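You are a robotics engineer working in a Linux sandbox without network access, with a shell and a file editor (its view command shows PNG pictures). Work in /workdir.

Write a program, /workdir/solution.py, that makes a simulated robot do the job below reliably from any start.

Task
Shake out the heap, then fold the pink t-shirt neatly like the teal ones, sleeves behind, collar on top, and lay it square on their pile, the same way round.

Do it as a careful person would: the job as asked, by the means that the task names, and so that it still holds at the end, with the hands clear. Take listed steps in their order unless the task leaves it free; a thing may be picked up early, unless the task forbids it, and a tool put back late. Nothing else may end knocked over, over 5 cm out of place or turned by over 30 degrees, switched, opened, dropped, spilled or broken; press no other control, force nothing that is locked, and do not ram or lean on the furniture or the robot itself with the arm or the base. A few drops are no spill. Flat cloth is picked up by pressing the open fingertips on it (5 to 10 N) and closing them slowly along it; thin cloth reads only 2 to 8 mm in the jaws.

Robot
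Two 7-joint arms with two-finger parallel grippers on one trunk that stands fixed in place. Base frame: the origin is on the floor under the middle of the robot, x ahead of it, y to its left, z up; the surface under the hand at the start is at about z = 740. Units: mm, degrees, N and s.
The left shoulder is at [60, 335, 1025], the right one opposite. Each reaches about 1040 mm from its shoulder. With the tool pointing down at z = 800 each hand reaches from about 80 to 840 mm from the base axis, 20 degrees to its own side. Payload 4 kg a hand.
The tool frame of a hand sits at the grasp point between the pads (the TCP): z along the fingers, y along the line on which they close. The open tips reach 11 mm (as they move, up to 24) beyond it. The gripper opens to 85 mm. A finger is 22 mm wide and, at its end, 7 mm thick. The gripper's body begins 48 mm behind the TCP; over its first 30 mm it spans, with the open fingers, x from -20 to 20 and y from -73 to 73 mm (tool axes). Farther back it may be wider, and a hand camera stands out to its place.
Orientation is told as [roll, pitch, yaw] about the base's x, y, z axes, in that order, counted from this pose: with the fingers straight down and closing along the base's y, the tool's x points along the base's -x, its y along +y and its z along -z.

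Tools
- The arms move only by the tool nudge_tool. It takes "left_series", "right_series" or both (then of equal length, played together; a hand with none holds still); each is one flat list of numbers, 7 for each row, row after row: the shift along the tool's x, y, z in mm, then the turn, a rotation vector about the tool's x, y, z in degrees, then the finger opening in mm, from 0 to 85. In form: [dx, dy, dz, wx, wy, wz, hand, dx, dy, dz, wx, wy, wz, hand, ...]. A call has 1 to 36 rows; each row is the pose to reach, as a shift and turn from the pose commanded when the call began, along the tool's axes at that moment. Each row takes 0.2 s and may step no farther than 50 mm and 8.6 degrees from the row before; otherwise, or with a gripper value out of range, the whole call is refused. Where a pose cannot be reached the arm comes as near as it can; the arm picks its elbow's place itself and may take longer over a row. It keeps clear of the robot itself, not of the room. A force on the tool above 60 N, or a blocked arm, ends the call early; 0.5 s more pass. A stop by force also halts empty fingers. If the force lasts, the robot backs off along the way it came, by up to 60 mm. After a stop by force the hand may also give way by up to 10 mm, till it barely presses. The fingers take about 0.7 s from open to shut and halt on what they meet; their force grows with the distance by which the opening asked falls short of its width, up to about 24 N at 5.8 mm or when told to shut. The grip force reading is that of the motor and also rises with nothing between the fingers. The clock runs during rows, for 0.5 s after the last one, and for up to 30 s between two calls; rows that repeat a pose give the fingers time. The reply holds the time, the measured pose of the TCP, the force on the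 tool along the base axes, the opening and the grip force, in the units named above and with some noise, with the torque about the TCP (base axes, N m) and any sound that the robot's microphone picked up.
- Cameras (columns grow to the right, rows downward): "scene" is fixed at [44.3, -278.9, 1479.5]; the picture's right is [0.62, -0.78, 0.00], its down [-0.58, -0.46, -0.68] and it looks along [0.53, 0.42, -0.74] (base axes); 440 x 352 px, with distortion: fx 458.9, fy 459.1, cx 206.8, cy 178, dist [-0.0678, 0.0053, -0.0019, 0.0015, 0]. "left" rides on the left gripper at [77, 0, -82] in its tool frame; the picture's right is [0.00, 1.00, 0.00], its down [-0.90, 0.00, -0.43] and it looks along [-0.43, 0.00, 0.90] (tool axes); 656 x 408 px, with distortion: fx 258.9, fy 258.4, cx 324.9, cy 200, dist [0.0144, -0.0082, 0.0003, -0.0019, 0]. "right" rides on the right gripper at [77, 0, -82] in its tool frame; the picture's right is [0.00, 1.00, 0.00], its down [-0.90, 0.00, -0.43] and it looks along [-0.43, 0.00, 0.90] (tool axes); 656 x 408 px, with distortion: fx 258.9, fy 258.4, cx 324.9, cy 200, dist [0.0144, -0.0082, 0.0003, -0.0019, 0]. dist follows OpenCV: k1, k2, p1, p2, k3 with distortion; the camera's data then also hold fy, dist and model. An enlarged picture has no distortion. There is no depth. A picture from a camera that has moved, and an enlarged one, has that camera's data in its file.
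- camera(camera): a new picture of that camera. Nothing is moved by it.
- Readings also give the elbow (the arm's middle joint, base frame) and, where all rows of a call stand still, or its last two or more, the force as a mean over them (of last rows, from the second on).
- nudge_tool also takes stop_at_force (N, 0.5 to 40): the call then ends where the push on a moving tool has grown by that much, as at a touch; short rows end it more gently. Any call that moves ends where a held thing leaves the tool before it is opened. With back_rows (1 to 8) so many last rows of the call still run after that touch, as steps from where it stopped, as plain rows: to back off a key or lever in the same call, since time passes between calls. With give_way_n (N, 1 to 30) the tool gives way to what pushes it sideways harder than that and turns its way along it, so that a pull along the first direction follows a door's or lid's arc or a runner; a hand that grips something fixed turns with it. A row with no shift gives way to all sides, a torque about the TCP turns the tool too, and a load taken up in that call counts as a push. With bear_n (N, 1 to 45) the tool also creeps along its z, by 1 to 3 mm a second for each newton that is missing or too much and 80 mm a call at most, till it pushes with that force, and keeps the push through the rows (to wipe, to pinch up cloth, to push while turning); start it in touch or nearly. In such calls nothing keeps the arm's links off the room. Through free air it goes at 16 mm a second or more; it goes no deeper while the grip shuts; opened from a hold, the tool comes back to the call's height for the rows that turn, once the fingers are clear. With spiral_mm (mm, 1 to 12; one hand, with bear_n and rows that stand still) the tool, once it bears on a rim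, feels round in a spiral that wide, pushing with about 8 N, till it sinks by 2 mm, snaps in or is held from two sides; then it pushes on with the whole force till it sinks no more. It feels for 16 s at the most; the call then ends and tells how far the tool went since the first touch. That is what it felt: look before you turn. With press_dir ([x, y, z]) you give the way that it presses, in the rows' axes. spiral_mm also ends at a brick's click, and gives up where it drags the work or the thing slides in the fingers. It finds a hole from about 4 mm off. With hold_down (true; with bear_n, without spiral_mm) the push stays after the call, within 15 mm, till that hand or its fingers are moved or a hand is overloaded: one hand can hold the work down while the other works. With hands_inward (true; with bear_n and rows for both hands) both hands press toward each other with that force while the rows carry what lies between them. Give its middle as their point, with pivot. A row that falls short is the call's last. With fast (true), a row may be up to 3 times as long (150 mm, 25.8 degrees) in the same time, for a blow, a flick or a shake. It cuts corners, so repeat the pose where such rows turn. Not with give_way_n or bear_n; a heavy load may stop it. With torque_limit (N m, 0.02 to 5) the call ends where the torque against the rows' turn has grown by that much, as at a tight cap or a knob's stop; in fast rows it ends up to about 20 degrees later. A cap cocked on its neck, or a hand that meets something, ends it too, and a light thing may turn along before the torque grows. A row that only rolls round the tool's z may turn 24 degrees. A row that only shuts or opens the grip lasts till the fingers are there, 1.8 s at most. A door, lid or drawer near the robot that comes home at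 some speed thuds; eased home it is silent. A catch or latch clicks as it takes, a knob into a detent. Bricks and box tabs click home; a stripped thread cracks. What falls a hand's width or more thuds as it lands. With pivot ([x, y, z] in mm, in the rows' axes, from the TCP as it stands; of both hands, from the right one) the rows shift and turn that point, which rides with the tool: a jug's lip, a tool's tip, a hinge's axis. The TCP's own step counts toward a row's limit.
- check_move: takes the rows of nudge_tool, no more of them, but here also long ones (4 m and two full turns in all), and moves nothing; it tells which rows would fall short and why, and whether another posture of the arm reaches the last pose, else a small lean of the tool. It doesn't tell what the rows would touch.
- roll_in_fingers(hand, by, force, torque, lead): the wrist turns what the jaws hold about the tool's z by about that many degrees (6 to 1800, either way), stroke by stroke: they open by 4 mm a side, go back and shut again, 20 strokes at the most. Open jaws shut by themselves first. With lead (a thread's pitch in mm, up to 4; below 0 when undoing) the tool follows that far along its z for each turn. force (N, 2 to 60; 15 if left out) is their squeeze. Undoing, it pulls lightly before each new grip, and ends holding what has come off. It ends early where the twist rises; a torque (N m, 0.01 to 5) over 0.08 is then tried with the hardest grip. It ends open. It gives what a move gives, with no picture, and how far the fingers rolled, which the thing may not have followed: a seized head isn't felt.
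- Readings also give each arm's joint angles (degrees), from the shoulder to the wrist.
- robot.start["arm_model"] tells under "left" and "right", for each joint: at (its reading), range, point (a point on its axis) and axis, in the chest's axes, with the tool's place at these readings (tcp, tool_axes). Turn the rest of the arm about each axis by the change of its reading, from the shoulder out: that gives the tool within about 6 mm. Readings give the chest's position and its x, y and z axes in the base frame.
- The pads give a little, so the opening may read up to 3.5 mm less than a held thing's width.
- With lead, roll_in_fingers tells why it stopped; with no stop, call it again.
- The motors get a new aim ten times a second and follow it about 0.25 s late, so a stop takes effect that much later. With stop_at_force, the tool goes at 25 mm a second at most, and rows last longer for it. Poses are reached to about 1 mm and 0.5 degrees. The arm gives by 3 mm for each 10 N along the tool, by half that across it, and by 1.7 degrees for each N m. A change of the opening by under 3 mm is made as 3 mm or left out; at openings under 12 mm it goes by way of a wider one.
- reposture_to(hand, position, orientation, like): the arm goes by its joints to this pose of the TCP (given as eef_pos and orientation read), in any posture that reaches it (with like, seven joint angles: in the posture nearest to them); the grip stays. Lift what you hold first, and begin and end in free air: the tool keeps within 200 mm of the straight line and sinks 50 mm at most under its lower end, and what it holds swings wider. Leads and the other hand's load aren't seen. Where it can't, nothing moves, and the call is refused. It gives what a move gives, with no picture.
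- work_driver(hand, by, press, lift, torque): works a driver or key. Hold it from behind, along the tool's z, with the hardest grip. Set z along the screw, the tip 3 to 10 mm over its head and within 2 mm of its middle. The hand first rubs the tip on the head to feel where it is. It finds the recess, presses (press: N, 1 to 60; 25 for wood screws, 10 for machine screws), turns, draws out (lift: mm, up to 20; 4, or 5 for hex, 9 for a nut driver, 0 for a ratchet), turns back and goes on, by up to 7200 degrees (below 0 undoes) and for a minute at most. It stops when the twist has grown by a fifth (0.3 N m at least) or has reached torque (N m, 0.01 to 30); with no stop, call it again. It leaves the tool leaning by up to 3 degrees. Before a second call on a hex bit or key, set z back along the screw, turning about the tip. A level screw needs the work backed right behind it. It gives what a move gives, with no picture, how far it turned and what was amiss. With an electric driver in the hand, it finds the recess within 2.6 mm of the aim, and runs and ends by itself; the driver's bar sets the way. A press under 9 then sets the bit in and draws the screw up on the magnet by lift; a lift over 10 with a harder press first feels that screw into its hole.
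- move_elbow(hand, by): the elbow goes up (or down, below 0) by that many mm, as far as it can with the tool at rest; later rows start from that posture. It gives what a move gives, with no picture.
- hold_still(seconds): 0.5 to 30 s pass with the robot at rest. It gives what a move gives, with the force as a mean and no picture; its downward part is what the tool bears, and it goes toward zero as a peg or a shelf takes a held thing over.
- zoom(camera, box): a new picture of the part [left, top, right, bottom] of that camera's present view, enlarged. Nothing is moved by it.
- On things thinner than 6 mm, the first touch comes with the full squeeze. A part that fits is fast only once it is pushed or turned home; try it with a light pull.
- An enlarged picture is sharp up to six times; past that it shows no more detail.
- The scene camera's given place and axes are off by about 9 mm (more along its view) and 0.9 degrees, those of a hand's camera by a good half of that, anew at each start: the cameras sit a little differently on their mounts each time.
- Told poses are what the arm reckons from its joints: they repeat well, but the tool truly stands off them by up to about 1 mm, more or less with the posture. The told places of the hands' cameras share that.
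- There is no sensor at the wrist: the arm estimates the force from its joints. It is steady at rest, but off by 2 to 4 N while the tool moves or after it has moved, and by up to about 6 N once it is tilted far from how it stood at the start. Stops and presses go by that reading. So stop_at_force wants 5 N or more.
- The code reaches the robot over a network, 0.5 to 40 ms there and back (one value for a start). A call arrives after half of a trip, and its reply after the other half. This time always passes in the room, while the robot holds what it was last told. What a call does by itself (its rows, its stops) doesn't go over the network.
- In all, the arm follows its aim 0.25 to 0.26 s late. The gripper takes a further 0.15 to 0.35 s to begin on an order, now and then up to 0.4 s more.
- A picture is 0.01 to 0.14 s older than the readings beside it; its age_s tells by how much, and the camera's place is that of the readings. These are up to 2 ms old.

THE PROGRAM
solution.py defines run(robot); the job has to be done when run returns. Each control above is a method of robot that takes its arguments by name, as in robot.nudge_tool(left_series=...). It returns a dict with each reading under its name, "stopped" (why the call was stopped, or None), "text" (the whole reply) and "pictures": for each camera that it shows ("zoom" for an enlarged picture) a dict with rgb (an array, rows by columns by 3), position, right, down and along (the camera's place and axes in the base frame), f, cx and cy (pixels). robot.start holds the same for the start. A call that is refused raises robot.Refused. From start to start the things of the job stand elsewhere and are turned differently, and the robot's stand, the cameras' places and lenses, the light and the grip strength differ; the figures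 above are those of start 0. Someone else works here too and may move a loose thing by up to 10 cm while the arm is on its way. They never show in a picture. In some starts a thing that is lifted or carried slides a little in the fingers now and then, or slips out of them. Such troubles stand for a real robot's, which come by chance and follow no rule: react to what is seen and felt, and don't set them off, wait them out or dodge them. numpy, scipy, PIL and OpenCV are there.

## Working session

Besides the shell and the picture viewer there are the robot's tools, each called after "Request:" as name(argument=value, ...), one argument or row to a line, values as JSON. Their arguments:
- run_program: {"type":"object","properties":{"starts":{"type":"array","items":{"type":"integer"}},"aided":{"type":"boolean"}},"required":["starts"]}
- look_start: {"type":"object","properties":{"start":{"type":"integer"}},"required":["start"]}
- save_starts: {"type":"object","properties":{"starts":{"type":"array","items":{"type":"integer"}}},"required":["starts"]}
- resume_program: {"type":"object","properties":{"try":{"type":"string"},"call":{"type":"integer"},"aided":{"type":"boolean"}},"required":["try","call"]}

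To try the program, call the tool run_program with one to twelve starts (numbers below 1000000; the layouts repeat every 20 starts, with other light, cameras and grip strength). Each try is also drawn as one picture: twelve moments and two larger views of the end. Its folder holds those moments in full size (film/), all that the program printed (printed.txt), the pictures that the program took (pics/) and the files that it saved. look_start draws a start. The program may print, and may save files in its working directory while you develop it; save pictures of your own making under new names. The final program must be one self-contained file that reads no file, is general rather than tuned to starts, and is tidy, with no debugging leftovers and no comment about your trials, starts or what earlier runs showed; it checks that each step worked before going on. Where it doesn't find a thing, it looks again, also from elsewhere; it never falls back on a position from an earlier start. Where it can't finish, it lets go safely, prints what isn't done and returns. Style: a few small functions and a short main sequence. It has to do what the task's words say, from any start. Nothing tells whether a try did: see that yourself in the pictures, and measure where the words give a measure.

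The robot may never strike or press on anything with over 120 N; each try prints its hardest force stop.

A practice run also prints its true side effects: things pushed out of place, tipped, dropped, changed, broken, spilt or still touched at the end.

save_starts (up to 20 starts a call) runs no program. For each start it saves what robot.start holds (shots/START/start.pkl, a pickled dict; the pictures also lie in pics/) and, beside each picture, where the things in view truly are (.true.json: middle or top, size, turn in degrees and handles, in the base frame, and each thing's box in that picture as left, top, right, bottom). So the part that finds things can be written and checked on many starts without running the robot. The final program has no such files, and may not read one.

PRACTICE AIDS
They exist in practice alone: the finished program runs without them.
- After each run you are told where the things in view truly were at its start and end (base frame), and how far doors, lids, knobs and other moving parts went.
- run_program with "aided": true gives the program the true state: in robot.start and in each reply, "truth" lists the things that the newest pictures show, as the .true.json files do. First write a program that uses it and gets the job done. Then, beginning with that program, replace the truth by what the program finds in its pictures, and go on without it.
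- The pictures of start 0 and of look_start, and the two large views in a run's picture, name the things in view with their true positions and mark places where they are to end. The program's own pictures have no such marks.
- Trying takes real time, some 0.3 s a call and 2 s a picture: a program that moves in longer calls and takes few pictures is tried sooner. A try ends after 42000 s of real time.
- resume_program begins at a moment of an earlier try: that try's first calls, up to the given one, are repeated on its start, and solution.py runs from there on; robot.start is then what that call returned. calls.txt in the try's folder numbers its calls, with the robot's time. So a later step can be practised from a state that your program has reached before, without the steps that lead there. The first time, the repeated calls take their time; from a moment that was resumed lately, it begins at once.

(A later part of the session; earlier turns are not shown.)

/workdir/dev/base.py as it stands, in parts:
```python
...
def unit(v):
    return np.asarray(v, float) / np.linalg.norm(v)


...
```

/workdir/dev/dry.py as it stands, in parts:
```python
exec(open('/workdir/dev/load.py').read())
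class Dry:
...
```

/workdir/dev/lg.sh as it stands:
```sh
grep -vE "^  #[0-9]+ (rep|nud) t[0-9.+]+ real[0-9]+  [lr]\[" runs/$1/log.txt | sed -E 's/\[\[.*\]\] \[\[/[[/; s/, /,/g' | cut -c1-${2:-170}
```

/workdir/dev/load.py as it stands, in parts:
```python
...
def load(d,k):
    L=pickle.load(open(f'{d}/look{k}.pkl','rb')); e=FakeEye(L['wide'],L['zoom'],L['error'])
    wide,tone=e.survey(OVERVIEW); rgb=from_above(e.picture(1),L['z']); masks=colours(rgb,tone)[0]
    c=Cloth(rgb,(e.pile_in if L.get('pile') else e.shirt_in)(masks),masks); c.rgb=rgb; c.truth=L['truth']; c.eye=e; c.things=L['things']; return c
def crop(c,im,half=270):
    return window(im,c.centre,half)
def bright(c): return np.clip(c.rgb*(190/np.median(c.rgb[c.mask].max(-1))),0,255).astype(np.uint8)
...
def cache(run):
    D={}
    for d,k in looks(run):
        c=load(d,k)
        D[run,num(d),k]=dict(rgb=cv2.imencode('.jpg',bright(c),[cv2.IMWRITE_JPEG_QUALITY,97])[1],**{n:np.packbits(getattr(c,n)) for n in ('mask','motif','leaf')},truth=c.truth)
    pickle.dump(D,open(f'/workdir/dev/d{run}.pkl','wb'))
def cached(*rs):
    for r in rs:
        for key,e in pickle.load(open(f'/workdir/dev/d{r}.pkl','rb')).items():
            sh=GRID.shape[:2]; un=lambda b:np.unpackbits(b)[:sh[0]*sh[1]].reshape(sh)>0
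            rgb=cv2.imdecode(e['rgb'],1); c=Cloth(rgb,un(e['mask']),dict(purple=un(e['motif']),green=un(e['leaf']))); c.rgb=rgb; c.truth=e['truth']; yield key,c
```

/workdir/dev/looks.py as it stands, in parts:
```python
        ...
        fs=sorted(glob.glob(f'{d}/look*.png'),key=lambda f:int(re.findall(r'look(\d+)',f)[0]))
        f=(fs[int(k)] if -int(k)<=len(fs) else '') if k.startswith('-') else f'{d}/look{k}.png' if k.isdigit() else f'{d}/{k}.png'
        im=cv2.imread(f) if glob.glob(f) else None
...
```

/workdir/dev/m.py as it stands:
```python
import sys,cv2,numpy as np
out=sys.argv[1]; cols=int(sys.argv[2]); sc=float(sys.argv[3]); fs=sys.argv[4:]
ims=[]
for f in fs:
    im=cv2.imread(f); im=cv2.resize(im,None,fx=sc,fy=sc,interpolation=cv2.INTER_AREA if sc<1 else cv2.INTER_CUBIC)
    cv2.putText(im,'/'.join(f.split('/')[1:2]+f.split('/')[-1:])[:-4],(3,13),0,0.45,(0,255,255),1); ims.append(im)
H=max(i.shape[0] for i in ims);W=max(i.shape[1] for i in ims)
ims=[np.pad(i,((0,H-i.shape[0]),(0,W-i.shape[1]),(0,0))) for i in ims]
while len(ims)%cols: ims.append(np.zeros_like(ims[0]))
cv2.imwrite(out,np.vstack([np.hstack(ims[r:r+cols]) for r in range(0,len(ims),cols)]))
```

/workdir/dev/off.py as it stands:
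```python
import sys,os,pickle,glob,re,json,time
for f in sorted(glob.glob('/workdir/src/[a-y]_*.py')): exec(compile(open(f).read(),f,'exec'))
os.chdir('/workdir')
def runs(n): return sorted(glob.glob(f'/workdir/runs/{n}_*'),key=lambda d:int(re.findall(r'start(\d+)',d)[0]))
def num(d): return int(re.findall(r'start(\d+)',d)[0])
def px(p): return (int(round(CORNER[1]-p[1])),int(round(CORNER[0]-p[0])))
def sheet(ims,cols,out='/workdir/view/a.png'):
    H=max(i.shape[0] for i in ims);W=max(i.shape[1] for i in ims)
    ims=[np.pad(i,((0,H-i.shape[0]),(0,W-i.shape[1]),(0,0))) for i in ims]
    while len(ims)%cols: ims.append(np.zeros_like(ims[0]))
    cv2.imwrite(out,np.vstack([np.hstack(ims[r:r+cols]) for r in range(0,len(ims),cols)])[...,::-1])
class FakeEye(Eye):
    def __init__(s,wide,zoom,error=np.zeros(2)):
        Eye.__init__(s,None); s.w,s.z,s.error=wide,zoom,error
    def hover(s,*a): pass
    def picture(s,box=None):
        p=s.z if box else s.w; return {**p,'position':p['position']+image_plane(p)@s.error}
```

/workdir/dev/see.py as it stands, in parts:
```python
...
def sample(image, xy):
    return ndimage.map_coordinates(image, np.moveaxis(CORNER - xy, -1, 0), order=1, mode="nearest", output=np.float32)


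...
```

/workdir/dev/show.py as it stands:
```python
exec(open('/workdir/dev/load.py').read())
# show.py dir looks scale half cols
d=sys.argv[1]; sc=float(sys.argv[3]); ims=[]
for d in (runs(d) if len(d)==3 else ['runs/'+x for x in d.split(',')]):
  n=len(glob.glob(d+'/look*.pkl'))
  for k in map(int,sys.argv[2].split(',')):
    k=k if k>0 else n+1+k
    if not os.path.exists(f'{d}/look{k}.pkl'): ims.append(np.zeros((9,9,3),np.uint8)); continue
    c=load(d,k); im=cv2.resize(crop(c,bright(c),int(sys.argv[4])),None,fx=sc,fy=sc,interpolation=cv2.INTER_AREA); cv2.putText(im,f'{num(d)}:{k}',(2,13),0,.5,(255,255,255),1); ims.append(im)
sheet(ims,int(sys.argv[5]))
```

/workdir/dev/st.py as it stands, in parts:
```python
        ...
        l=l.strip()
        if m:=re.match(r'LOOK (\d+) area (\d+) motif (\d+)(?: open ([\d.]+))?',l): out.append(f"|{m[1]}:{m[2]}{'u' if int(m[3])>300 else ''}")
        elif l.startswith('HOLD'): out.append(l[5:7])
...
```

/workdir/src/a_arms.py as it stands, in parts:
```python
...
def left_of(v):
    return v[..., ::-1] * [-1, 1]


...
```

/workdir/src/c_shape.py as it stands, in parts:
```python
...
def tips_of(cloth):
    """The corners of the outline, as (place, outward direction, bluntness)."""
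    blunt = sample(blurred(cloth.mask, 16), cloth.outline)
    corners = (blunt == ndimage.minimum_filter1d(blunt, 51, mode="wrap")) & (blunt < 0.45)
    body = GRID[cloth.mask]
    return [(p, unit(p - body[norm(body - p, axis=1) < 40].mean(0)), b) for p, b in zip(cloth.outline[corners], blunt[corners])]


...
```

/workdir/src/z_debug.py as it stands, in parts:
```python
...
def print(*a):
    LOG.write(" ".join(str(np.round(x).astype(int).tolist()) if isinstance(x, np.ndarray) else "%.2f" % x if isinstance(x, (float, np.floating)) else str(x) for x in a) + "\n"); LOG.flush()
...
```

```bash
cd /workdir && cat dev/looks.py; cat > dev/seq.py <<'EOF'
# seq.py RUN starts first last scale
import sys,glob,re,cv2,numpy as np,os
run,starts,a,b,sc=sys.argv[1],sys.argv[2].split(','),int(sys.argv[3]),int(sys.argv[4]),float(sys.argv[5])
per=int(sys.argv[6]) if len(sys.argv)>6 else b-a+1
ims=[]
for s in starts:
    d=f'/workdir/runs/{run}_start{s}'; lab={}; k=0
    for l in open(d+'/log.txt'):
        if m:=re.match(r'LOOK (\d+)',l): k=int(m[1]); lab[k]=''
        elif l.startswith('HOLD'): lab[k]+=l[5:7]
        elif l.startswith('While'): lab[k]+='!'
    for k in range(a,b+1):
        f=f'{d}/look{k}.png'
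        im=cv2.imread(f)[50:660,300:980] if os.path.exists(f) else np.zeros((610,680,3),np.uint8)
        im=cv2.resize(im,None,fx=sc,fy=sc,interpolation=cv2.INTER_AREA); cv2.putText(im,f'{s}:{k} {lab.get(k,"")}',(2,12),0,.45,(255,255,255),1); ims.append(im)
while len(ims)%per: ims.append(np.zeros_like(ims[0]))
cv2.imwrite('/workdir/view/a.png',np.vstack([np.hstack(ims[i:i+per]) for i in range(0,len(ims),per)]))
EOF
python3 dev/seq.py 026 1,4,6 4 15 0.36 6
```

```text
import sys,glob,cv2,numpy as np,re
run=sys.argv[1]; sc=float(sys.argv[2]); sel=sys.argv[3].split(','); per=int(sys.argv[4]) if len(sys.argv)>4 else 2
only=sys.argv[5].split(',') if len(sys.argv)>5 else None
rows=[]
for d in sorted(glob.glob(f'runs/{run}_*'),key=lambda d:int(re.findall(r'start(\d+)',d)[0])):
    s=re.findall(r'start(\d+)',d)[0]
    if only and s not in only: continue
    r=[]
    for k in sel:
        fs=sorted(glob.glob(f'{d}/look*.png'),key=lambda f:int(re.findall(r'look(\d+)',f)[0]))
        f=(fs[int(k)] if -int(k)<=len(fs) else '') if k.startswith('-') else f'{d}/look{k}.png' if k.isdigit() else f'{d}/{k}.png'
        im=cv2.imread(f) if glob.glob(f) else None
        if im is None: im=np.zeros((10,10,3),np.uint8)
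        im=cv2.resize(im,None,fx=sc,fy=sc,interpolation=cv2.INTER_AREA); cv2.putText(im,f'{s}:{k}',(2,12),0,0.45,(255,255,255),1); r.append(im)
    rows.append(r)
H=max(i.shape[0] for r in rows for i in r);W=max(i.shape[1] for r in rows for i in r)
rows=[np.hstack([np.pad(i,((0,H-i.shape[0]),(0,W-i.shape[1]),(0,0))) for i in r]) for r in rows]
while len(rows)%per: rows.append(np.zeros_like(rows[0]))
cv2.imwrite('view/a.png',np.vstack([np.hstack(rows[i:i+per]) for i in range(0,len(rows),per)]))
```

View /workdir/view/a.png

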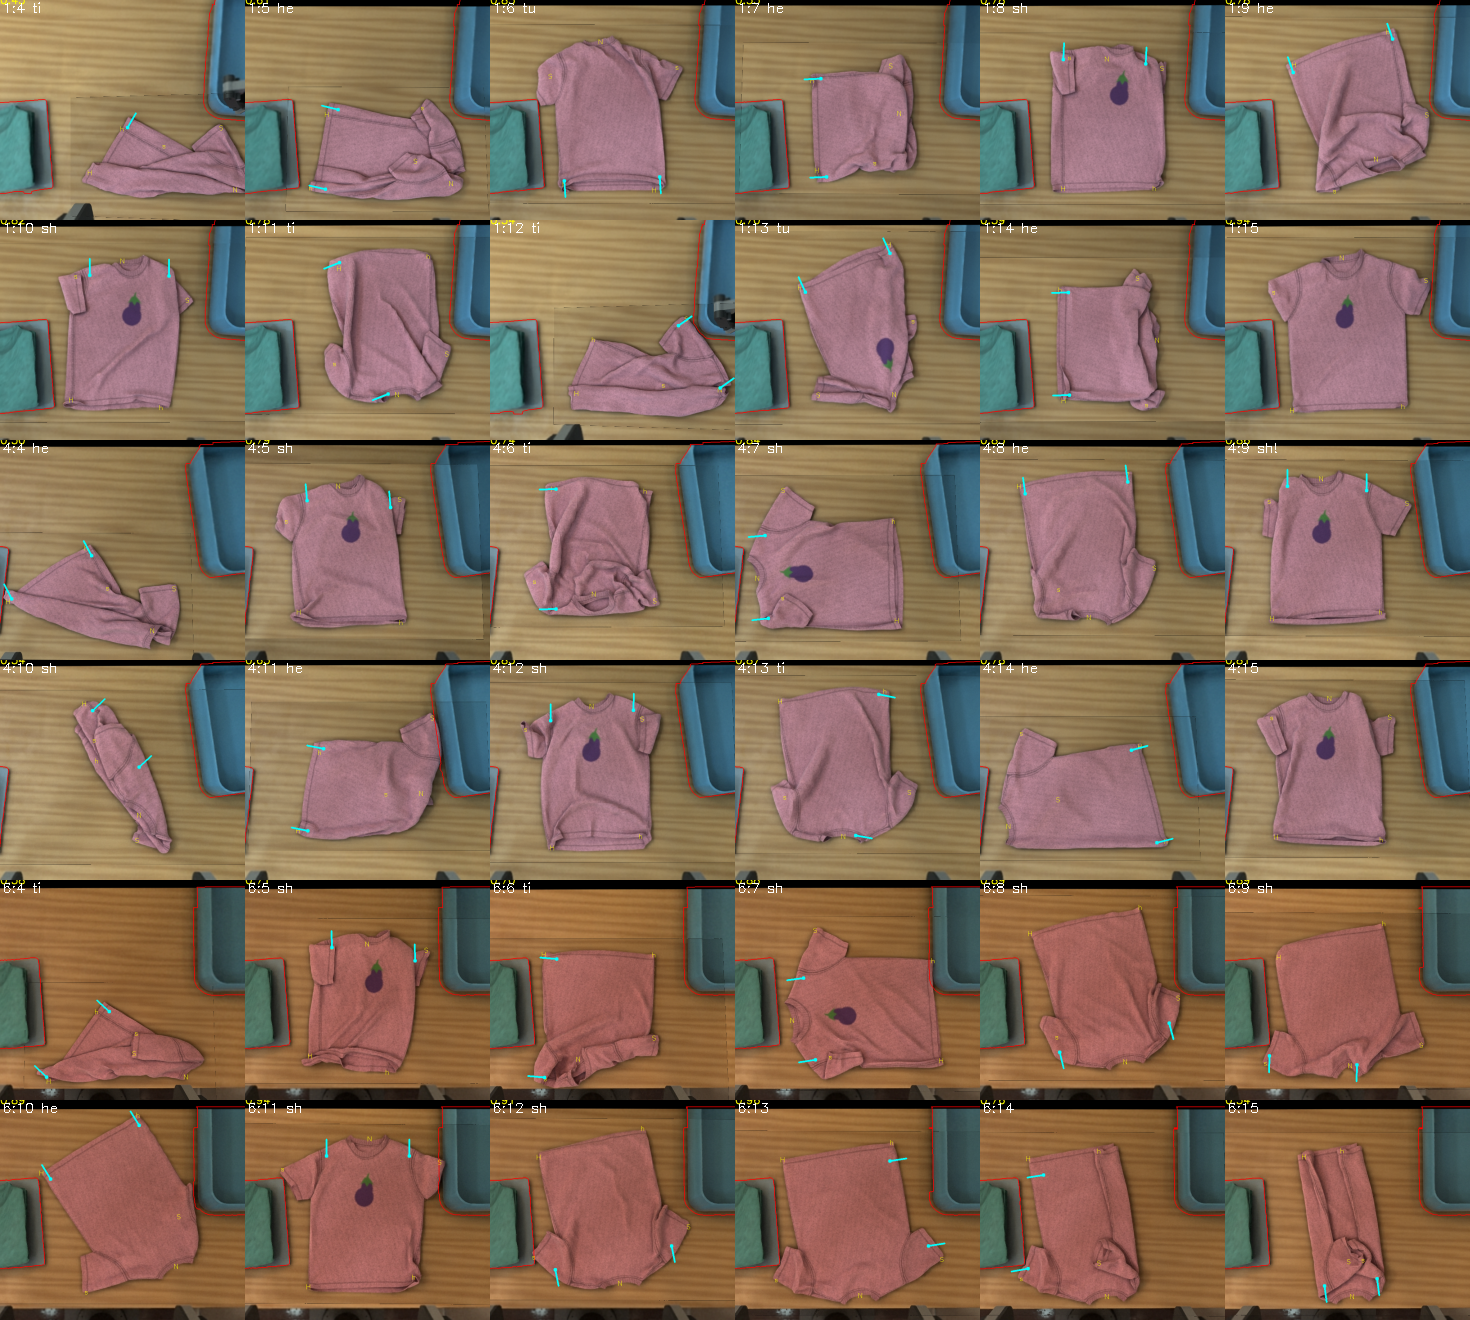

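```bash
cd /workdir && python3 dev/seq.py 026 5,9,10 4 15 0.36 6
```

```text
(no output)
```

View /workdir/view/a.png

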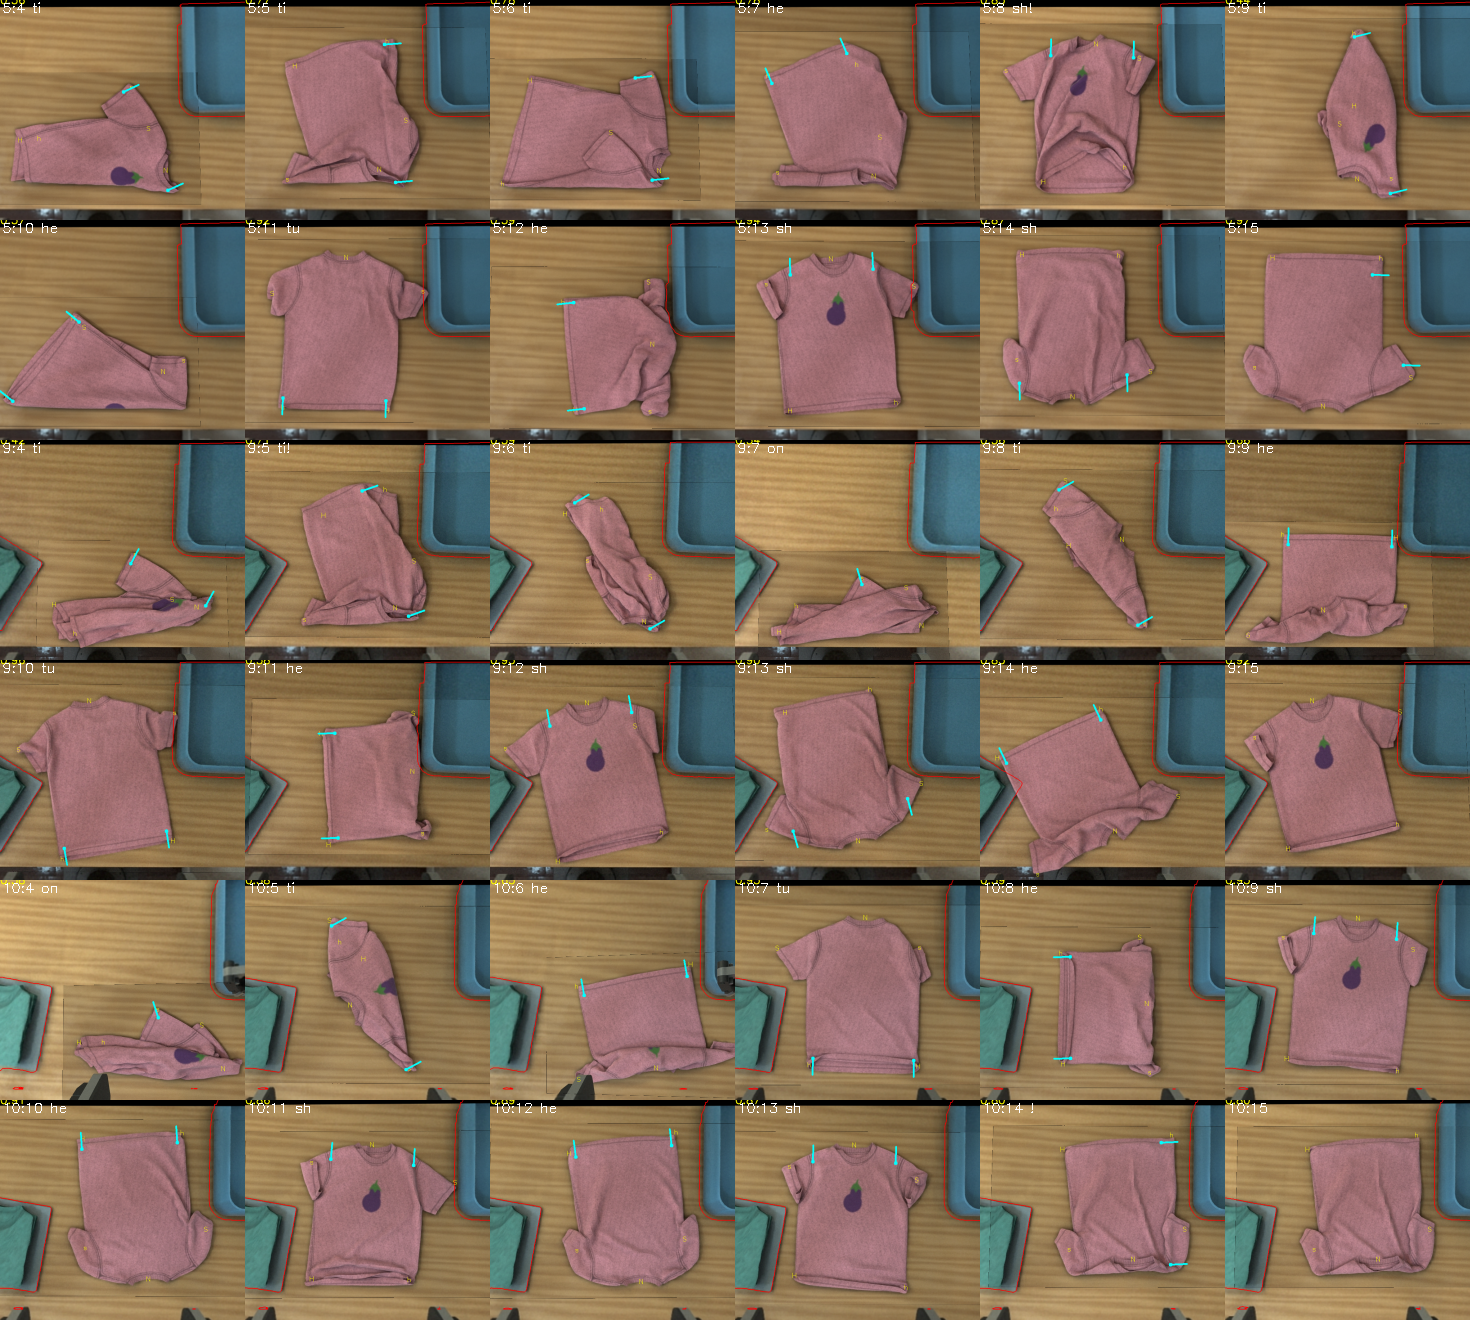

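```bash
cd /workdir && python3 dev/seq.py 026 0,8,11,3 3 14 0.30 6 && cp view/a.png view/b.png && python3 - <<'EOF'
import cv2,numpy as np
im=cv2.imread('/workdir/view/b.png'); h=im.shape[0]//8
rows=[im[i*h:(i+1)*h] for i in range(8)]
cv2.imwrite('/workdir/view/a.png',np.vstack(rows))
EOF
```

```text
(no output)
```

View /workdir/view/a.png

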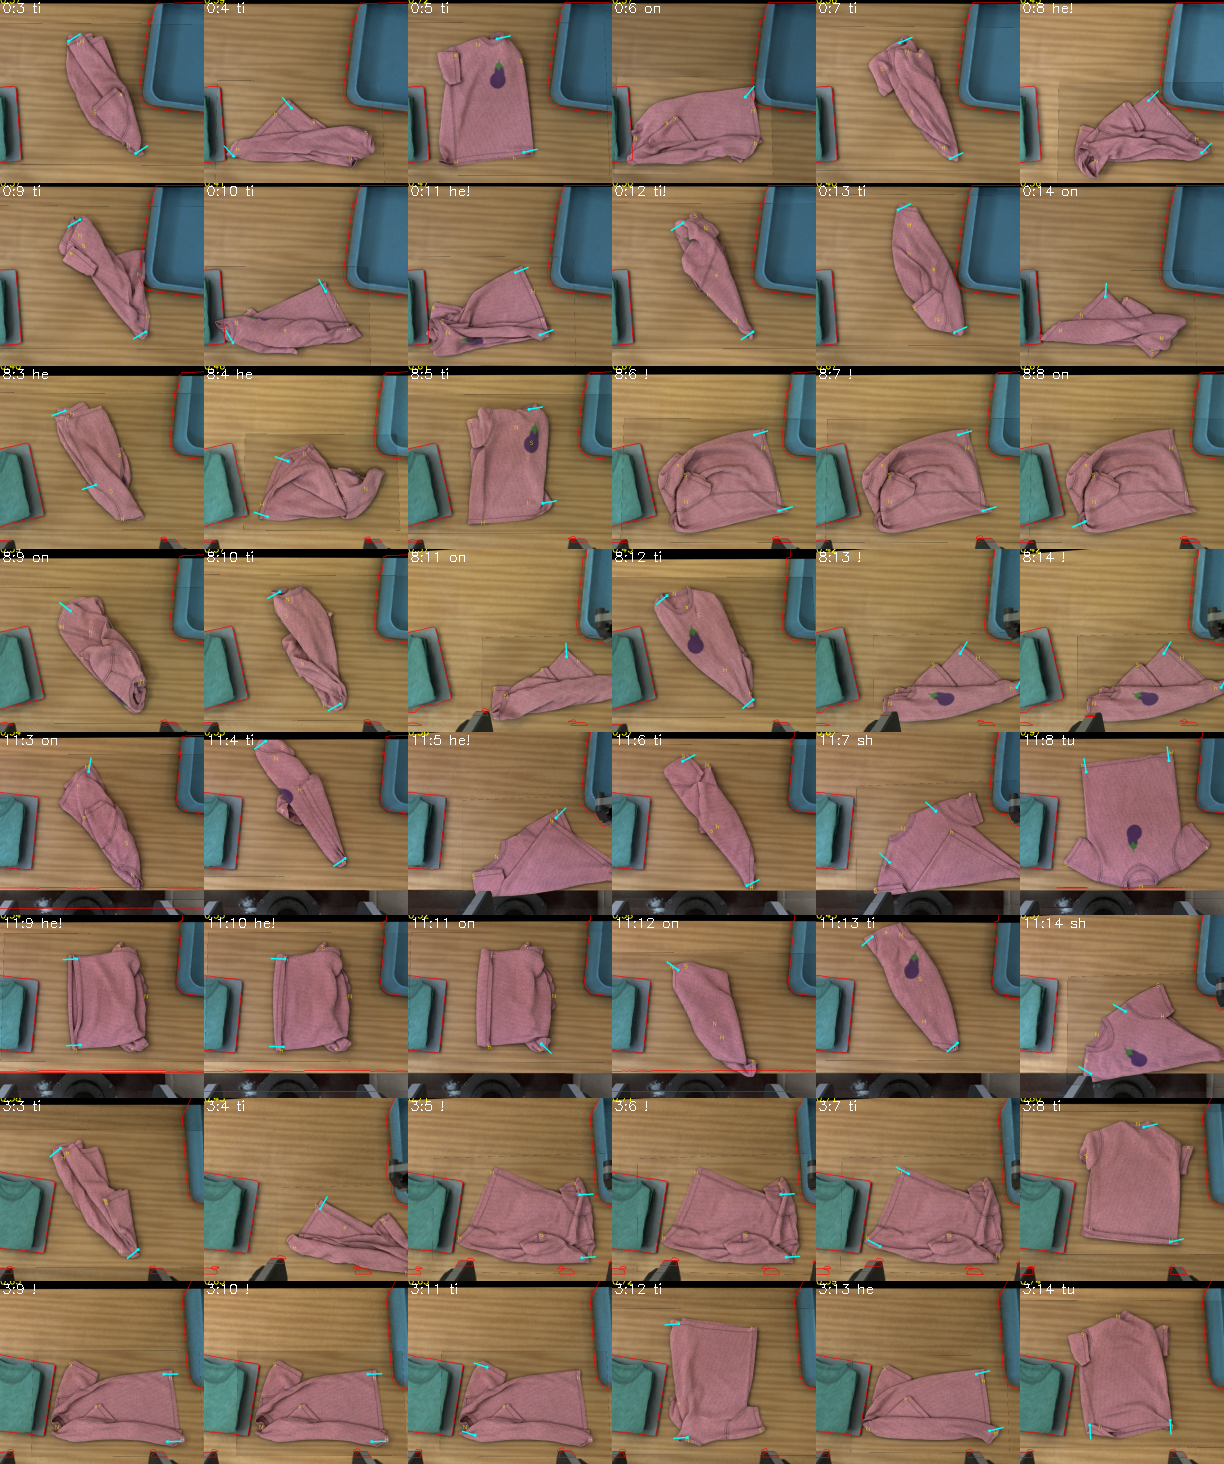

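```bash
cd /workdir && for s in 2 3 8 10; do grep -B3 "REFUSED" runs/026_start$s/log.txt | grep -E "SCOOP|REFUSED|rep t" | cut -c1-130 | head -6; done; echo; grep -B8 -m1 "was blocked" runs/026_start7/log.txt | cut -c1-230; grep -B3 "did not arrive" runs/026_start11/log.txt | cut -c1-260 | head -4
```

```text
SCOOP left [568, -206] -78 [-19, -12] right [308, -264] -78 [-169, -12]
  #106 rep t263+5.5 real5  l[470, 430, 1040] w85.1 F[0, 0, -1] e360 q7=14
  #107 reposture_to REFUSED it found no way there; nothing moved
SCOOP left [568, -206] -78 [-19, -12] right [308, -264] -78 [-169, -12]
  #112 rep t276+5.5 real5  l[470, 431, 1039] w85.1 F[0, -1, 1] e360 q7=13
  #113 reposture_to REFUSED it found no way there; nothing moved
SCOOP left [508, -291] -87 [143, 24] right [298, -299] -87 [-197, -12]
  #77 rep t176+6.0 real5  l[470, 430, 1041] w85.1 F[1, -1, 0] e360 q7=14
  #78 reposture_to REFUSED it found no way there; nothing moved
SCOOP left [509, -282] -87 [-27, -18] right [299, -300] -87 [-207, -18]
  #86 rep t193+6.1 real5  l[470, 430, 1040] w85.1 F[2, -2, 0] e361 q7=14
  #87 reposture_to REFUSED it found no way there; nothing moved
SCOOP left [600, -194] -73 [-4, -18] right [347, -277] -73 [-154, 0]
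  #87 rep t224+5.5 real5  l[470, 430, 1040] w85.2 F[0, -2, 2] e359 q7=14
  #88 reposture_to REFUSED it found no way there; nothing moved
SCOOP left [600, -194] -73 [-4, -18] right [348, -277] -73 [-154, 0]
  #93 rep t237+5.6 real4  l[470, 430, 1040] w85.2 F[2, 0, 3] e362 q7=14
  #94 reposture_to REFUSED it found no way there; nothing moved
SCOOP left [711, -224] -87 [163, 36] right [373, -250] -87 [-177, 0]
  #240 rep t609+5.7 real4  l[470, 430, 1040] w85.1 F[0, 1, 1] e362 q7=14
  #241 rep t613+4.2 real4  l[693, -241, 931] w85.1 F[-2, 1, 2] e52 q7=-40
  #242 reposture_to REFUSED it found no way there; nothing moved

  #32 rep t77+2.2 real2  r[330, -194, 930] w23.6 F[1, 0, 0] e-307 q7=-3
  #33 nud t78+1.2 real1  l[708, -27, 866] w46.4 F[1, 0, 0] e122 q7=116 r[330, -194, 865] w46.4 F[0, 0, 0] e-282 q7=-3
  #34 nud t81+3.3 real77  l[698, -8, 768] w3.2 F[2, -1, 6] e118 q7=112 r[323, -173, 766] w4.4 F[2, -3, 13] e-219 q7=-5
HOLD tips
  #35 nud t84+2.6 real73  l[520, 176, 1199] w2.8 F[1, 0, -2] e279 q7=73 r[522, -216, 1198] w4.0 F[0, 1, 0] e-339 q7=69
  #36 nud t87+2.9 real74 STOP stopped in row 2 (right hand): the force on the tool changed by as much as was asked; the commanded pose now l l[519, 222, 1200] w2.8 F[1, -5, 0] e295 q7=79 r[520, -263, 1200] w4.0 F[0, 4, -1] e-353 q
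  #37 nud t89+2.0 real43  l[520, 212, 1199] w2.8 F[-1, -2, 1] e291 q7=77 r[521, -251, 1200] w4.0 F[-1, 2, 0] e-349 q7=73
WIDTH x 472.70
  #38 nud t91+2.2 real41 STOP stopped in row 5 (right hand): the arm was blocked (hand on something outside); the commanded pose is now the  l[839, -92, 1196] w2.8 F[1, 1, 3] e182 q7=81 r[679, -462, 1209] w4.0 F[-4, 6, 2] e-402 q7
  #149 nud t380+2.8 real56  l[398, 13, 766] w3.2 F[-1, 2, 9] e141 q7=-46 r[679, 25, 768] w3.2 F[-1, 2, 5] e-139 q7=145
HOLD hem
  #150 nud t381+1.3 real38  left hand out of reach, approached as far as the arm can: row 2 (row 2: the arm would meet the other arm; short by 31.0 mm and 0.0 degrees) l[399, 13, 839] w3.2 F[-1, 0, -1] e171 q7=-46 r[674, 23, 869] w3.2 F[0, -2, 0] e-112 q7=116
While shaking out: a hand did not arrive
```

```bash
cd /workdir && for s in 0 2 4 5 7 9 11; do grep -B2 "slipped" runs/026_start$s/log.txt | grep -E "#" | sed -E 's/STOP stopped in (row [0-9]+ \(.)[a-z ]*\): (.{28}).*now/\1 \2/; s/ (e-?[0-9]+|q7=-?[0-9]+|real[0-9]+)//g; s/, /,/g' | cut -c1-150 | sed "s/^/$s/"; done; python3 dev/show.py 026_start10,026_start9 9,10,13,14 0.62 290 4
```

```text
0  #126 nud t314+3.7 row 3 (r the force on the tool change l l[520,168,1201] w1.3 F[-2,0,0] r[520,-207,1200] w3.1 F[1,0,1]
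0  #127 nud t316+1.7  l[518,156,1205] w0.0 F[-3,1,2] r[518,-193,1204] w3.1 F[-2,-1,1]
0  #183 nud t460+2.8  l[520,89,1200] w3.1 F[-1,-1,0] r[520,-129,1200] w3.6 F[-2,0,-1]
0  #184 nud t464+3.7 row 3 (r the held thing left the tool the measured one l[520,171,1201] w3.1 F[1,1,-2] r[520,-211,1200] w0.0 F[-1,0,1]
0  #202 nud t512+3.2  l[521,185,1199] w3.6 F[-2,-1,-1] r[520,-225,1200] w3.9 F[-1,-2,1]
0  #203 nud t515+3.2 row 2 (r the held thing left the tool the measured one l[521,250,1199] w3.6 F[0,0,0] r[520,-290,1200] w0.0 F[1,-2,1]
2  #35 nud t83+3.2  l[521,189,1199] w3.0 F[0,0,0] r[520,-229,1200] w3.7 F[0,1,0]
2  #36 nud t86+3.2 row 2 (l the force on the tool change li l[520,244,1199] w3.0 F[1,1,1] r[520,-285,1201] w0.0 F[1,0,-1]
4  #152 nud t380+1.9 row 4 (l the held thing left the tool the measured one l[823,135,1197] w0.0 F[2,-4,-1] r[836,-126,1196] w2.4 F[1,-2,-1]
5  #133 nud t336+1.5  l[820,181,1199] w2.3 F[-1,-1,0] r[837,-133,1198] w1.3 F[1,3,1]
5  #134 nud t338+1.6 row 3 (r the held thing left the tool the measured one l[692,176,1042] w2.3 F[0,0,-1] r[708,-140,1043] w0.0 F[2,2,0]
7  #82 nud t198+3.2  l[521,174,1199] w2.8 F[0,-1,1] r[520,-214,1200] w4.0 F[0,0,0]
7  #83 nud t200+2.6 row 2 (r the held thing left the tool the measured one l[521,230,1199] w2.8 F[0,0,1] r[520,-270,1200] w0.0 F[-1,0,0]
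9  #73 nud t181+3.2  l[521,152,1199] w4.8 F[0,0,1] r[521,-193,1200] w4.4 F[1,-1,1]
9  #74 nud t184+2.4 row 2 (l the force on the tool change li l[521,188,1198] w0.0 F[1,-2,0] r[520,-230,1200] w4.4 F[-2,-1,1]
11  #71 nud t173+1.9 row 5 (l the held thing left the tool the measured one l[523,-87,981] w0.8 F[-1,-1,1] r[421,-347,979] w3.2 F[0,-2,-1]
```

View /workdir/view/a.png

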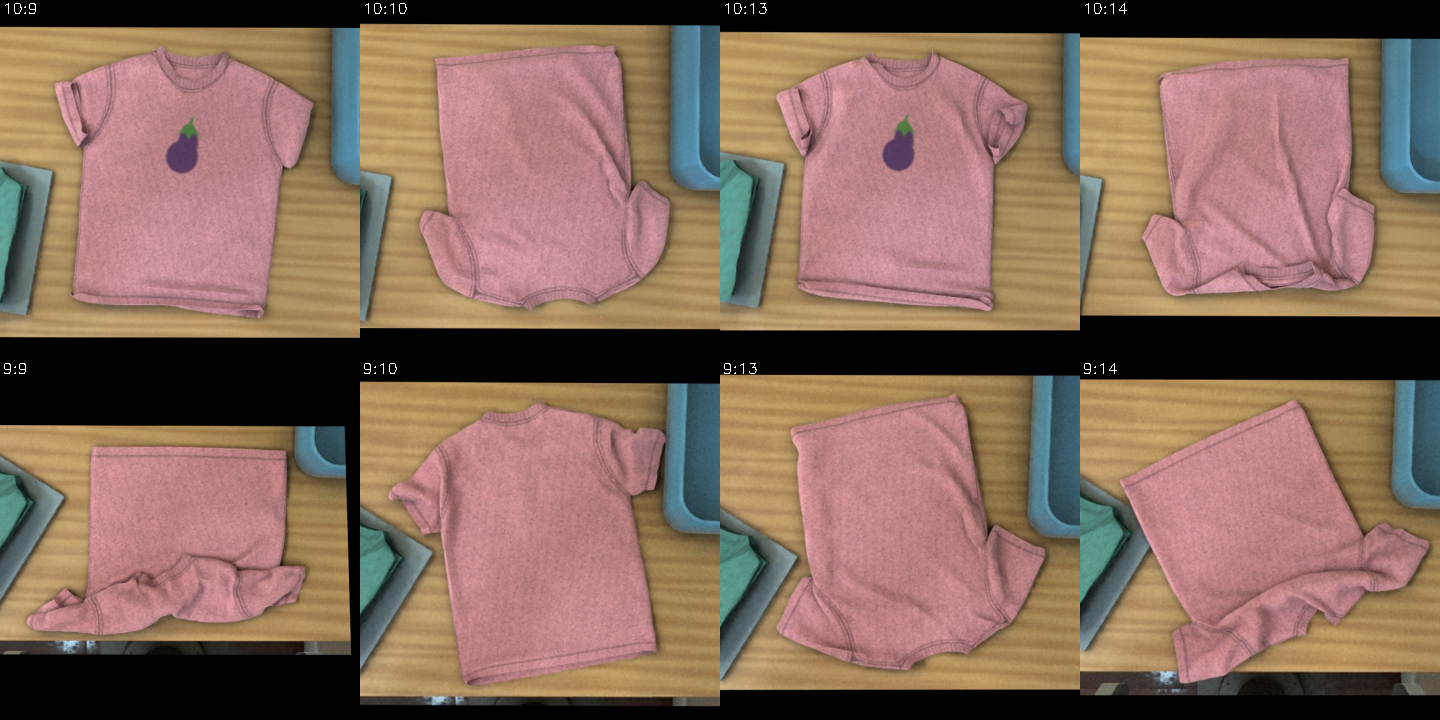

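```bash
cd /workdir && python3 - <<'EOF'
exec(open('/workdir/dev/load.py').read())
ims=[]
for d,ks in (('026_start5',(15,16,17,19,20)),('026_start6',(13,14,15,17))):
    for k in ks:
        c=load('runs/'+d,k); im=cv2.resize(crop(c,bright(c),250 if c.area>60000 else 150),(300,300),interpolation=cv2.INTER_AREA); cv2.putText(im,f'{d[9:]}:{k} z{c.truth["top_z"]:.0f}',(2,13),0,.5,(255,255,255),1); ims.append(im)
sheet(ims,5)
EOF
grep -E "SCOOP|NOTE" runs/026_start6/log.txt | tail -9 | head -7| cut -c1-200
```

```text
SCOOP right [424, -257] -80 [-171, 12] left [660, -151] -80 [179, 24]
NOTE sides 0.07 [91, 92, 94, 96, 98, 98, 98, 98, 98, 97, 96, 95, 95, 94, 93]
SCOOP left [361, 147] 99 [199, 0] right [622, 103] 99 [-171, 6]
NOTE sides 0.08 [83, 84, 87, 90, 94, 96, 97, 98, 99, 99, 98, 99, 99, 99, 99, 99, 99, 98, 97, 96, 96, 96, 97, 96, 94, 93, 93, 94, 94, 94]
SCOOP left [314, 4] -172 [278, -8] right [333, -142] -172 [-262, -8]
NOTE packet [624, -28] 11.06 [220, 215] [219, 185] 3.28 0.86
SCOOP right [531, 42] 139 [-131, 0]
```

View /workdir/view/a.png

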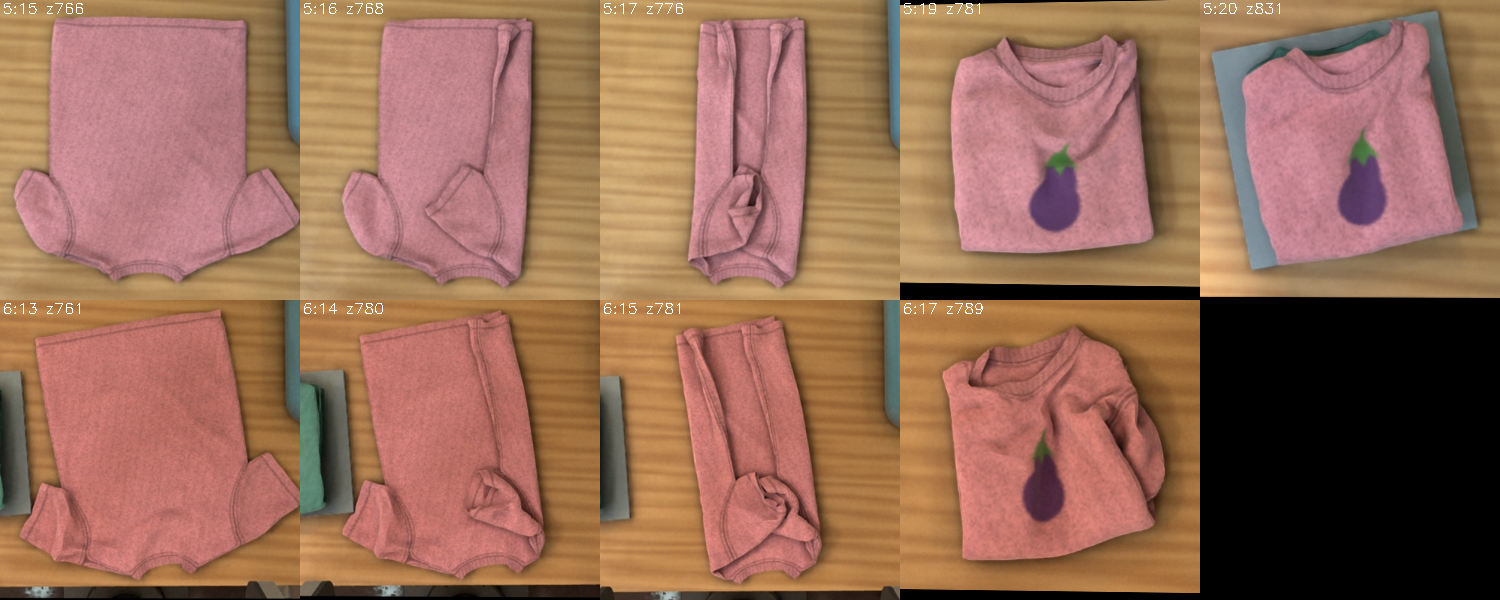

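```bash
cd /workdir && grep -E "SCOOP|NOTE" runs/026_start5/log.txt | tail -9 | head -5| cut -c1-160; ls dev/*.pkl; python3 - <<'EOF'
exec(open('/workdir/dev/load.py').read())
import time; t=time.time(); cache('026'); print(time.time()-t)
EOF
```

```text
SCOOP right [426, -216] -90 [-171, 12] left [678, -129] -90 [179, 24]
NOTE sides 0.12 [93, 93, 93, 93, 94, 93, 94, 92, 92, 91, 91, 90, 89, 88, 85]
SCOOP left [436, 203] 88 [179, 12] right [685, 139] 88 [-181, 24]
NOTE sides 0.13 [100, 101, 102, 103, 104, 103, 103, 103, 102, 101, 99, 96, 94, 92, 88, 77, 78, 81, 80, 81, 83, 84, 84, 85, 86, 87, 90, 92, 94, 97]
SCOOP left [354, 87] -179 [270, -8] right [355, -53] -179 [-270, -8]
135.71322512626648ls: cannot access 'dev/*.pkl': No such file or directory
```

```bash
cd /workdir && (python3 -c "
exec(open('/workdir/dev/load.py').read())
cache('018')" &) ; cat > dev/hem.py <<'EOF'
exec(open('/workdir/dev/load.py').read())
def seg(p,a,b):
    t=np.clip((p-a)@(b-a)/((b-a)@(b-a)),0,1); return norm(a+t*(b-a)-p)
R=[]
for key,c in cached(*sys.argv[1:]):
    if key[2]<3 or not c.truth or c.area<45000: continue
    H=np.array(c.truth['own_corners'])[:2,:2]
    for a,b in itertools.combinations(tips_of(c),2):
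        p,q=a[0],b[0]; L=norm(p-q)
        if not 180<L<345: continue
        line=np.linspace(p,q,250)[20:-20]; bul=ndimage.gaussian_filter1d(sample(c.depth,line),6)
        if abs(bul).max()>40: continue
        inward=unit(left_of(p-q)); inward*=np.sign(inward@(c.centre-p))
        band=sample(c.light,line[:,None]+(np.arange(7,26)-bul[:,None])[...,None]*inward); band=ndimage.gaussian_filter(band,(7,.8))
        ridge=(np.minimum(band[:,:-8],band[:,8:])-band[:,4:-4]).max(1)
        d=sorted(seg(h,p,q) for h in H)
        rough=np.std(bul-np.polyval(np.polyfit(np.arange(210),bul,2),np.arange(210)))
        R.append(dict(key=key,area=c.area,L=L,bul=abs(bul).max(),rough=rough,ridge=ridge,d=d,blunt=max(a[2],b[2]),p=p,q=q,
          ang=[np.degrees(np.arccos(np.clip(t[1]@unit(t[0]-o[0]),-1,1))) for t,o in((a,b),(b,a))]))
pickle.dump(R,open('/tmp/hem.pkl','wb')); print(len(R))
EOF
sleep 100; python3 dev/hem.py 026 018; python3 - <<'EOF'
import pickle,numpy as np
R=pickle.load(open('/tmp/hem.pkl','rb'))
for r in R: r['y']=r['d'][1]<45; r['n']=r['d'][1]>90
P=[r for r in R if r['y']];N=[r for r in R if r['n']];print(len(P),len(N))
def show(name,f):
    print(name,np.round(np.percentile([f(r) for r in P],[2,10,25,50,75,90,98]),3),np.round(np.percentile([f(r) for r in N],[2,10,25,50,75,90,98]),3))
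show('L',lambda r:r['L']);show('bul',lambda r:r['bul']);show('rough',lambda r:r['rough']);show('med',lambda r:np.median(r['ridge']));show('q25',lambda r:np.percentile(r['ridge'],25));show('st',lambda r:np.mean(r['ridge']>.075));show('blunt',lambda r:r['blunt']);show('angmax',lambda r:max(r['ang']));show('angmin',lambda r:min(r['ang']))
EOF
```

```text
1099
225 837
L [188.129 217.155 247.518 291.589 309.898 318.243 325.513] [183.905 202.199 222.461 245.66  287.265 322.624 340.023]
bul [ 4.153  5.681  9.599 13.353 22.638 29.709 36.588] [ 5.882  9.597 14.913 22.819 29.788 34.643 39.221]
rough [0.161 0.283 0.481 1.088 2.452 4.487 8.112] [0.388 0.786 1.366 2.313 3.558 4.708 6.857]
med [-0.003  0.008  0.056  0.127  0.142  0.149  0.194] [-0.013 -0.004  0.002  0.007  0.014  0.026  0.086]
q25 [-0.023 -0.013  0.005  0.074  0.118  0.137  0.147] [-0.039 -0.02  -0.011 -0.004  0.003  0.009  0.023]
st [0.    0.17  0.462 0.743 0.924 1.    1.   ] [0.    0.    0.    0.057 0.162 0.305 0.543]
blunt [0.274 0.294 0.309 0.326 0.361 0.404 0.437] [0.298 0.321 0.338 0.369 0.412 0.438 0.449]
angmax [ 31.882  38.451  43.791  49.704  58.152  77.511 104.22 ] [ 35.806  50.071  59.949  72.932  96.092 135.703 149.273]
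angmin [ 3.193 13.043 27.644 37.87  44.478 52.756 61.213] [ 4.609 19.571 31.021 43.786 55.263 65.226 79.614]
```

```bash
cd /workdir && cat > /tmp/h2.py <<'EOF'
import pickle,numpy as np
from scipy.optimize import minimize
R=pickle.load(open('/tmp/hem.pkl','rb'))
for r in R: r['y']=r['d'][1]<45; r['n']=r['d'][1]>90
F={'st':lambda r:np.mean(r['ridge']>.075),'st5':lambda r:np.mean(r['ridge']>.05),'L':lambda r:min(r['L'],310)/100,'ang':lambda r:max(r['ang'])/100,'blunt':lambda r:r['blunt']*10,'rough':lambda r:r['rough'],'bul':lambda r:r['bul']/10}
D=[r for r in R if r['y'] or r['n']]; y=np.array([r['y'] for r in D])*2-1
def fit(names):
    X=np.array([[F[n](r) for n in names]+[1] for r in D]); res=minimize(lambda w:np.logaddexp(0,-y*(X@w)).sum(),np.zeros(X.shape[1])); print(names,res.x.round(1),round(res.fun)); return lambda r:np.array([F[n](r) for n in names]+[1])@res.x
def ev(f,ths):
    K={}
    for r in R: K.setdefault(r['key'],[]).append(r)
    best={k:max(v,key=f) for k,v in K.items()}; print('  have',sum(any(r['y'] for r in v) for v in K.values()),'of',len(K),[(t,sum(f(b)>t and b['y'] for b in best.values()),sum(f(b)>t and b['n'] for b in best.values())) for t in ths]); return best
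ev(lambda r:r['L']*(2*F['st'](r)-1) if r['bul']<32 and 200<r['L']<335 else -999,[125,60,0])
for names in (['st'],['st','L'],['st','L','ang'],['st','L','ang','blunt'],['st5','L','ang','blunt'],['st','L','ang','blunt','rough','bul']):
    f=fit(names); b=ev(f,[2,1,0,-1,-2])
EOF
python3 /tmp/h2.py | sed 's/np.int64//g'
```

```text
  have 190 of 231 [(125, (100), (0)), (60, (116), (4)), (0, (132), (10))]
['st'] [ 7.9 -3.9] 246
  have 190 of 231 [(2, (102), (3)), (1, (120), (7)), (0, (138), (12)), (-1, (147), (20)), (-2, (153), (35))]
['st', 'L'] [ 8.4  1.9 -8.9] 228
  have 190 of 231 [(2, (106), (0)), (1, (129), (4)), (0, (144), (7)), (-1, (152), (14)), (-2, (159), (31))]
['st', 'L', 'ang'] [ 8.   1.5 -2.7 -6. ] 217
  have 190 of 231 [(2, (119), (1)), (1, (137), (1)), (0, (150), (3)), (-1, (160), (11)), (-2, (166), (28))]
['st', 'L', 'ang', 'blunt'] [ 8.   1.2 -2.1 -1.2 -1.3] 209
  have 190 of 231 [(2, (123), (1)), (1, (142), (1)), (0, (155), (2)), (-1, (163), (15)), (-2, (169), (23))]
['st5', 'L', 'ang', 'blunt'] [ 7.4  1.1 -2.4 -1.3 -1. ] 216
  have 190 of 231 [(2, (119), (1)), (1, (140), (1)), (0, (158), (4)), (-1, (163), (16)), (-2, (169), (24))]
['st', 'L', 'ang', 'blunt', 'rough', 'bul'] [ 7.9  1.3 -2.1 -1.2  0.1 -0.4 -1. ] 206
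  have 190 of 231 [(2, (128), (1)), (1, (143), (1)), (0, (155), (3)), (-1, (162), (13)), (-2, (171), (25))]
```

```bash
cd /workdir && python3 dev/m.py view/a.png 2 0.9 runs/026_start6/peek1.png runs/026_start6/peek3.png runs/026_start5/peek1.png runs/026_start5/peek2.png runs/025_start13/peek1.png runs/025_start13/peek3.png; grep -A9 "SCOOP right \[424" runs/026_start6/log.txt | grep nud | cut -c1-170;  grep -A9 "SCOOP left \[314, 4" runs/026_start6/log.txt | grep nud | cut -c1-170
```

```text
  #223 nud t584+1.3 real1  l[651, -172, 865] w42.2 F[1, 1, -1] e57 q7=-52 r[424, -279, 864] w42.2 F[1, -1, -2] e-322 q7=0
  #224 nud t586+2.7 real56  l[651, -153, 768] w2.7 F[0, 0, 5] e51 q7=-56 r[422, -258, 768] w2.0 F[1, -1, 6] e-287 q7=-1
  #225 nud t589+3.1 real85  l[636, -59, 778] w2.4 F[1, 2, 0] e134 q7=-62 r[385, -38, 781] w2.0 F[1, 1, 0] e-123 q7=-35
  #228 nud t593+3.3 real42  l[646, -122, 885] w21.8 F[0, 2, 0] e84 q7=-58 r[408, -184, 883] w22.1 F[0, 0, -1] e-261 q7=-11
  #229 nud t594+1.8 real2  l[646, 34, 959] w21.8 F[0, 2, 0] e193 q7=-48
  #230 nud t596+1.7 real2  r[408, -280, 960] w22.1 F[1, 0, -3] e-321 q7=4
  #257 nud t668+1.3 real2  l[284, 2, 865] w58.1 F[1, 0, 0] e204 q7=-151 r[304, -148, 865] w58.1 F[0, 1, 0] e-289 q7=-103
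  #258 nud t671+3.0 real80  l[313, 5, 769] w7.5 F[1, 1, 7] e143 q7=-150 r[332, -144, 768] w4.4 F[-1, 0, 7] e-248 q7=-96
  #259 nud t674+3.9 real127  l[673, 65, 784] w4.4 F[0, 0, 1] e220 q7=-118 r[693, -87, 785] w4.1 F[0, 1, -1] e-221 q7=-94
  #262 nud t678+3.9 real65  l[431, 26, 886] w22.4 F[1, 0, 0] e221 q7=-135 r[453, -126, 886] w22.1 F[1, -1, -1] e-266 q7=-96
  #263 nud t680+1.3 real1  r[453, -239, 961] w22.1 F[1, 0, -1] e-390 q7=-56
  #264 nud t681+1.5 real1  l[431, 140, 960] w22.4 F[0, 0, -1] e398 q7=-82
```

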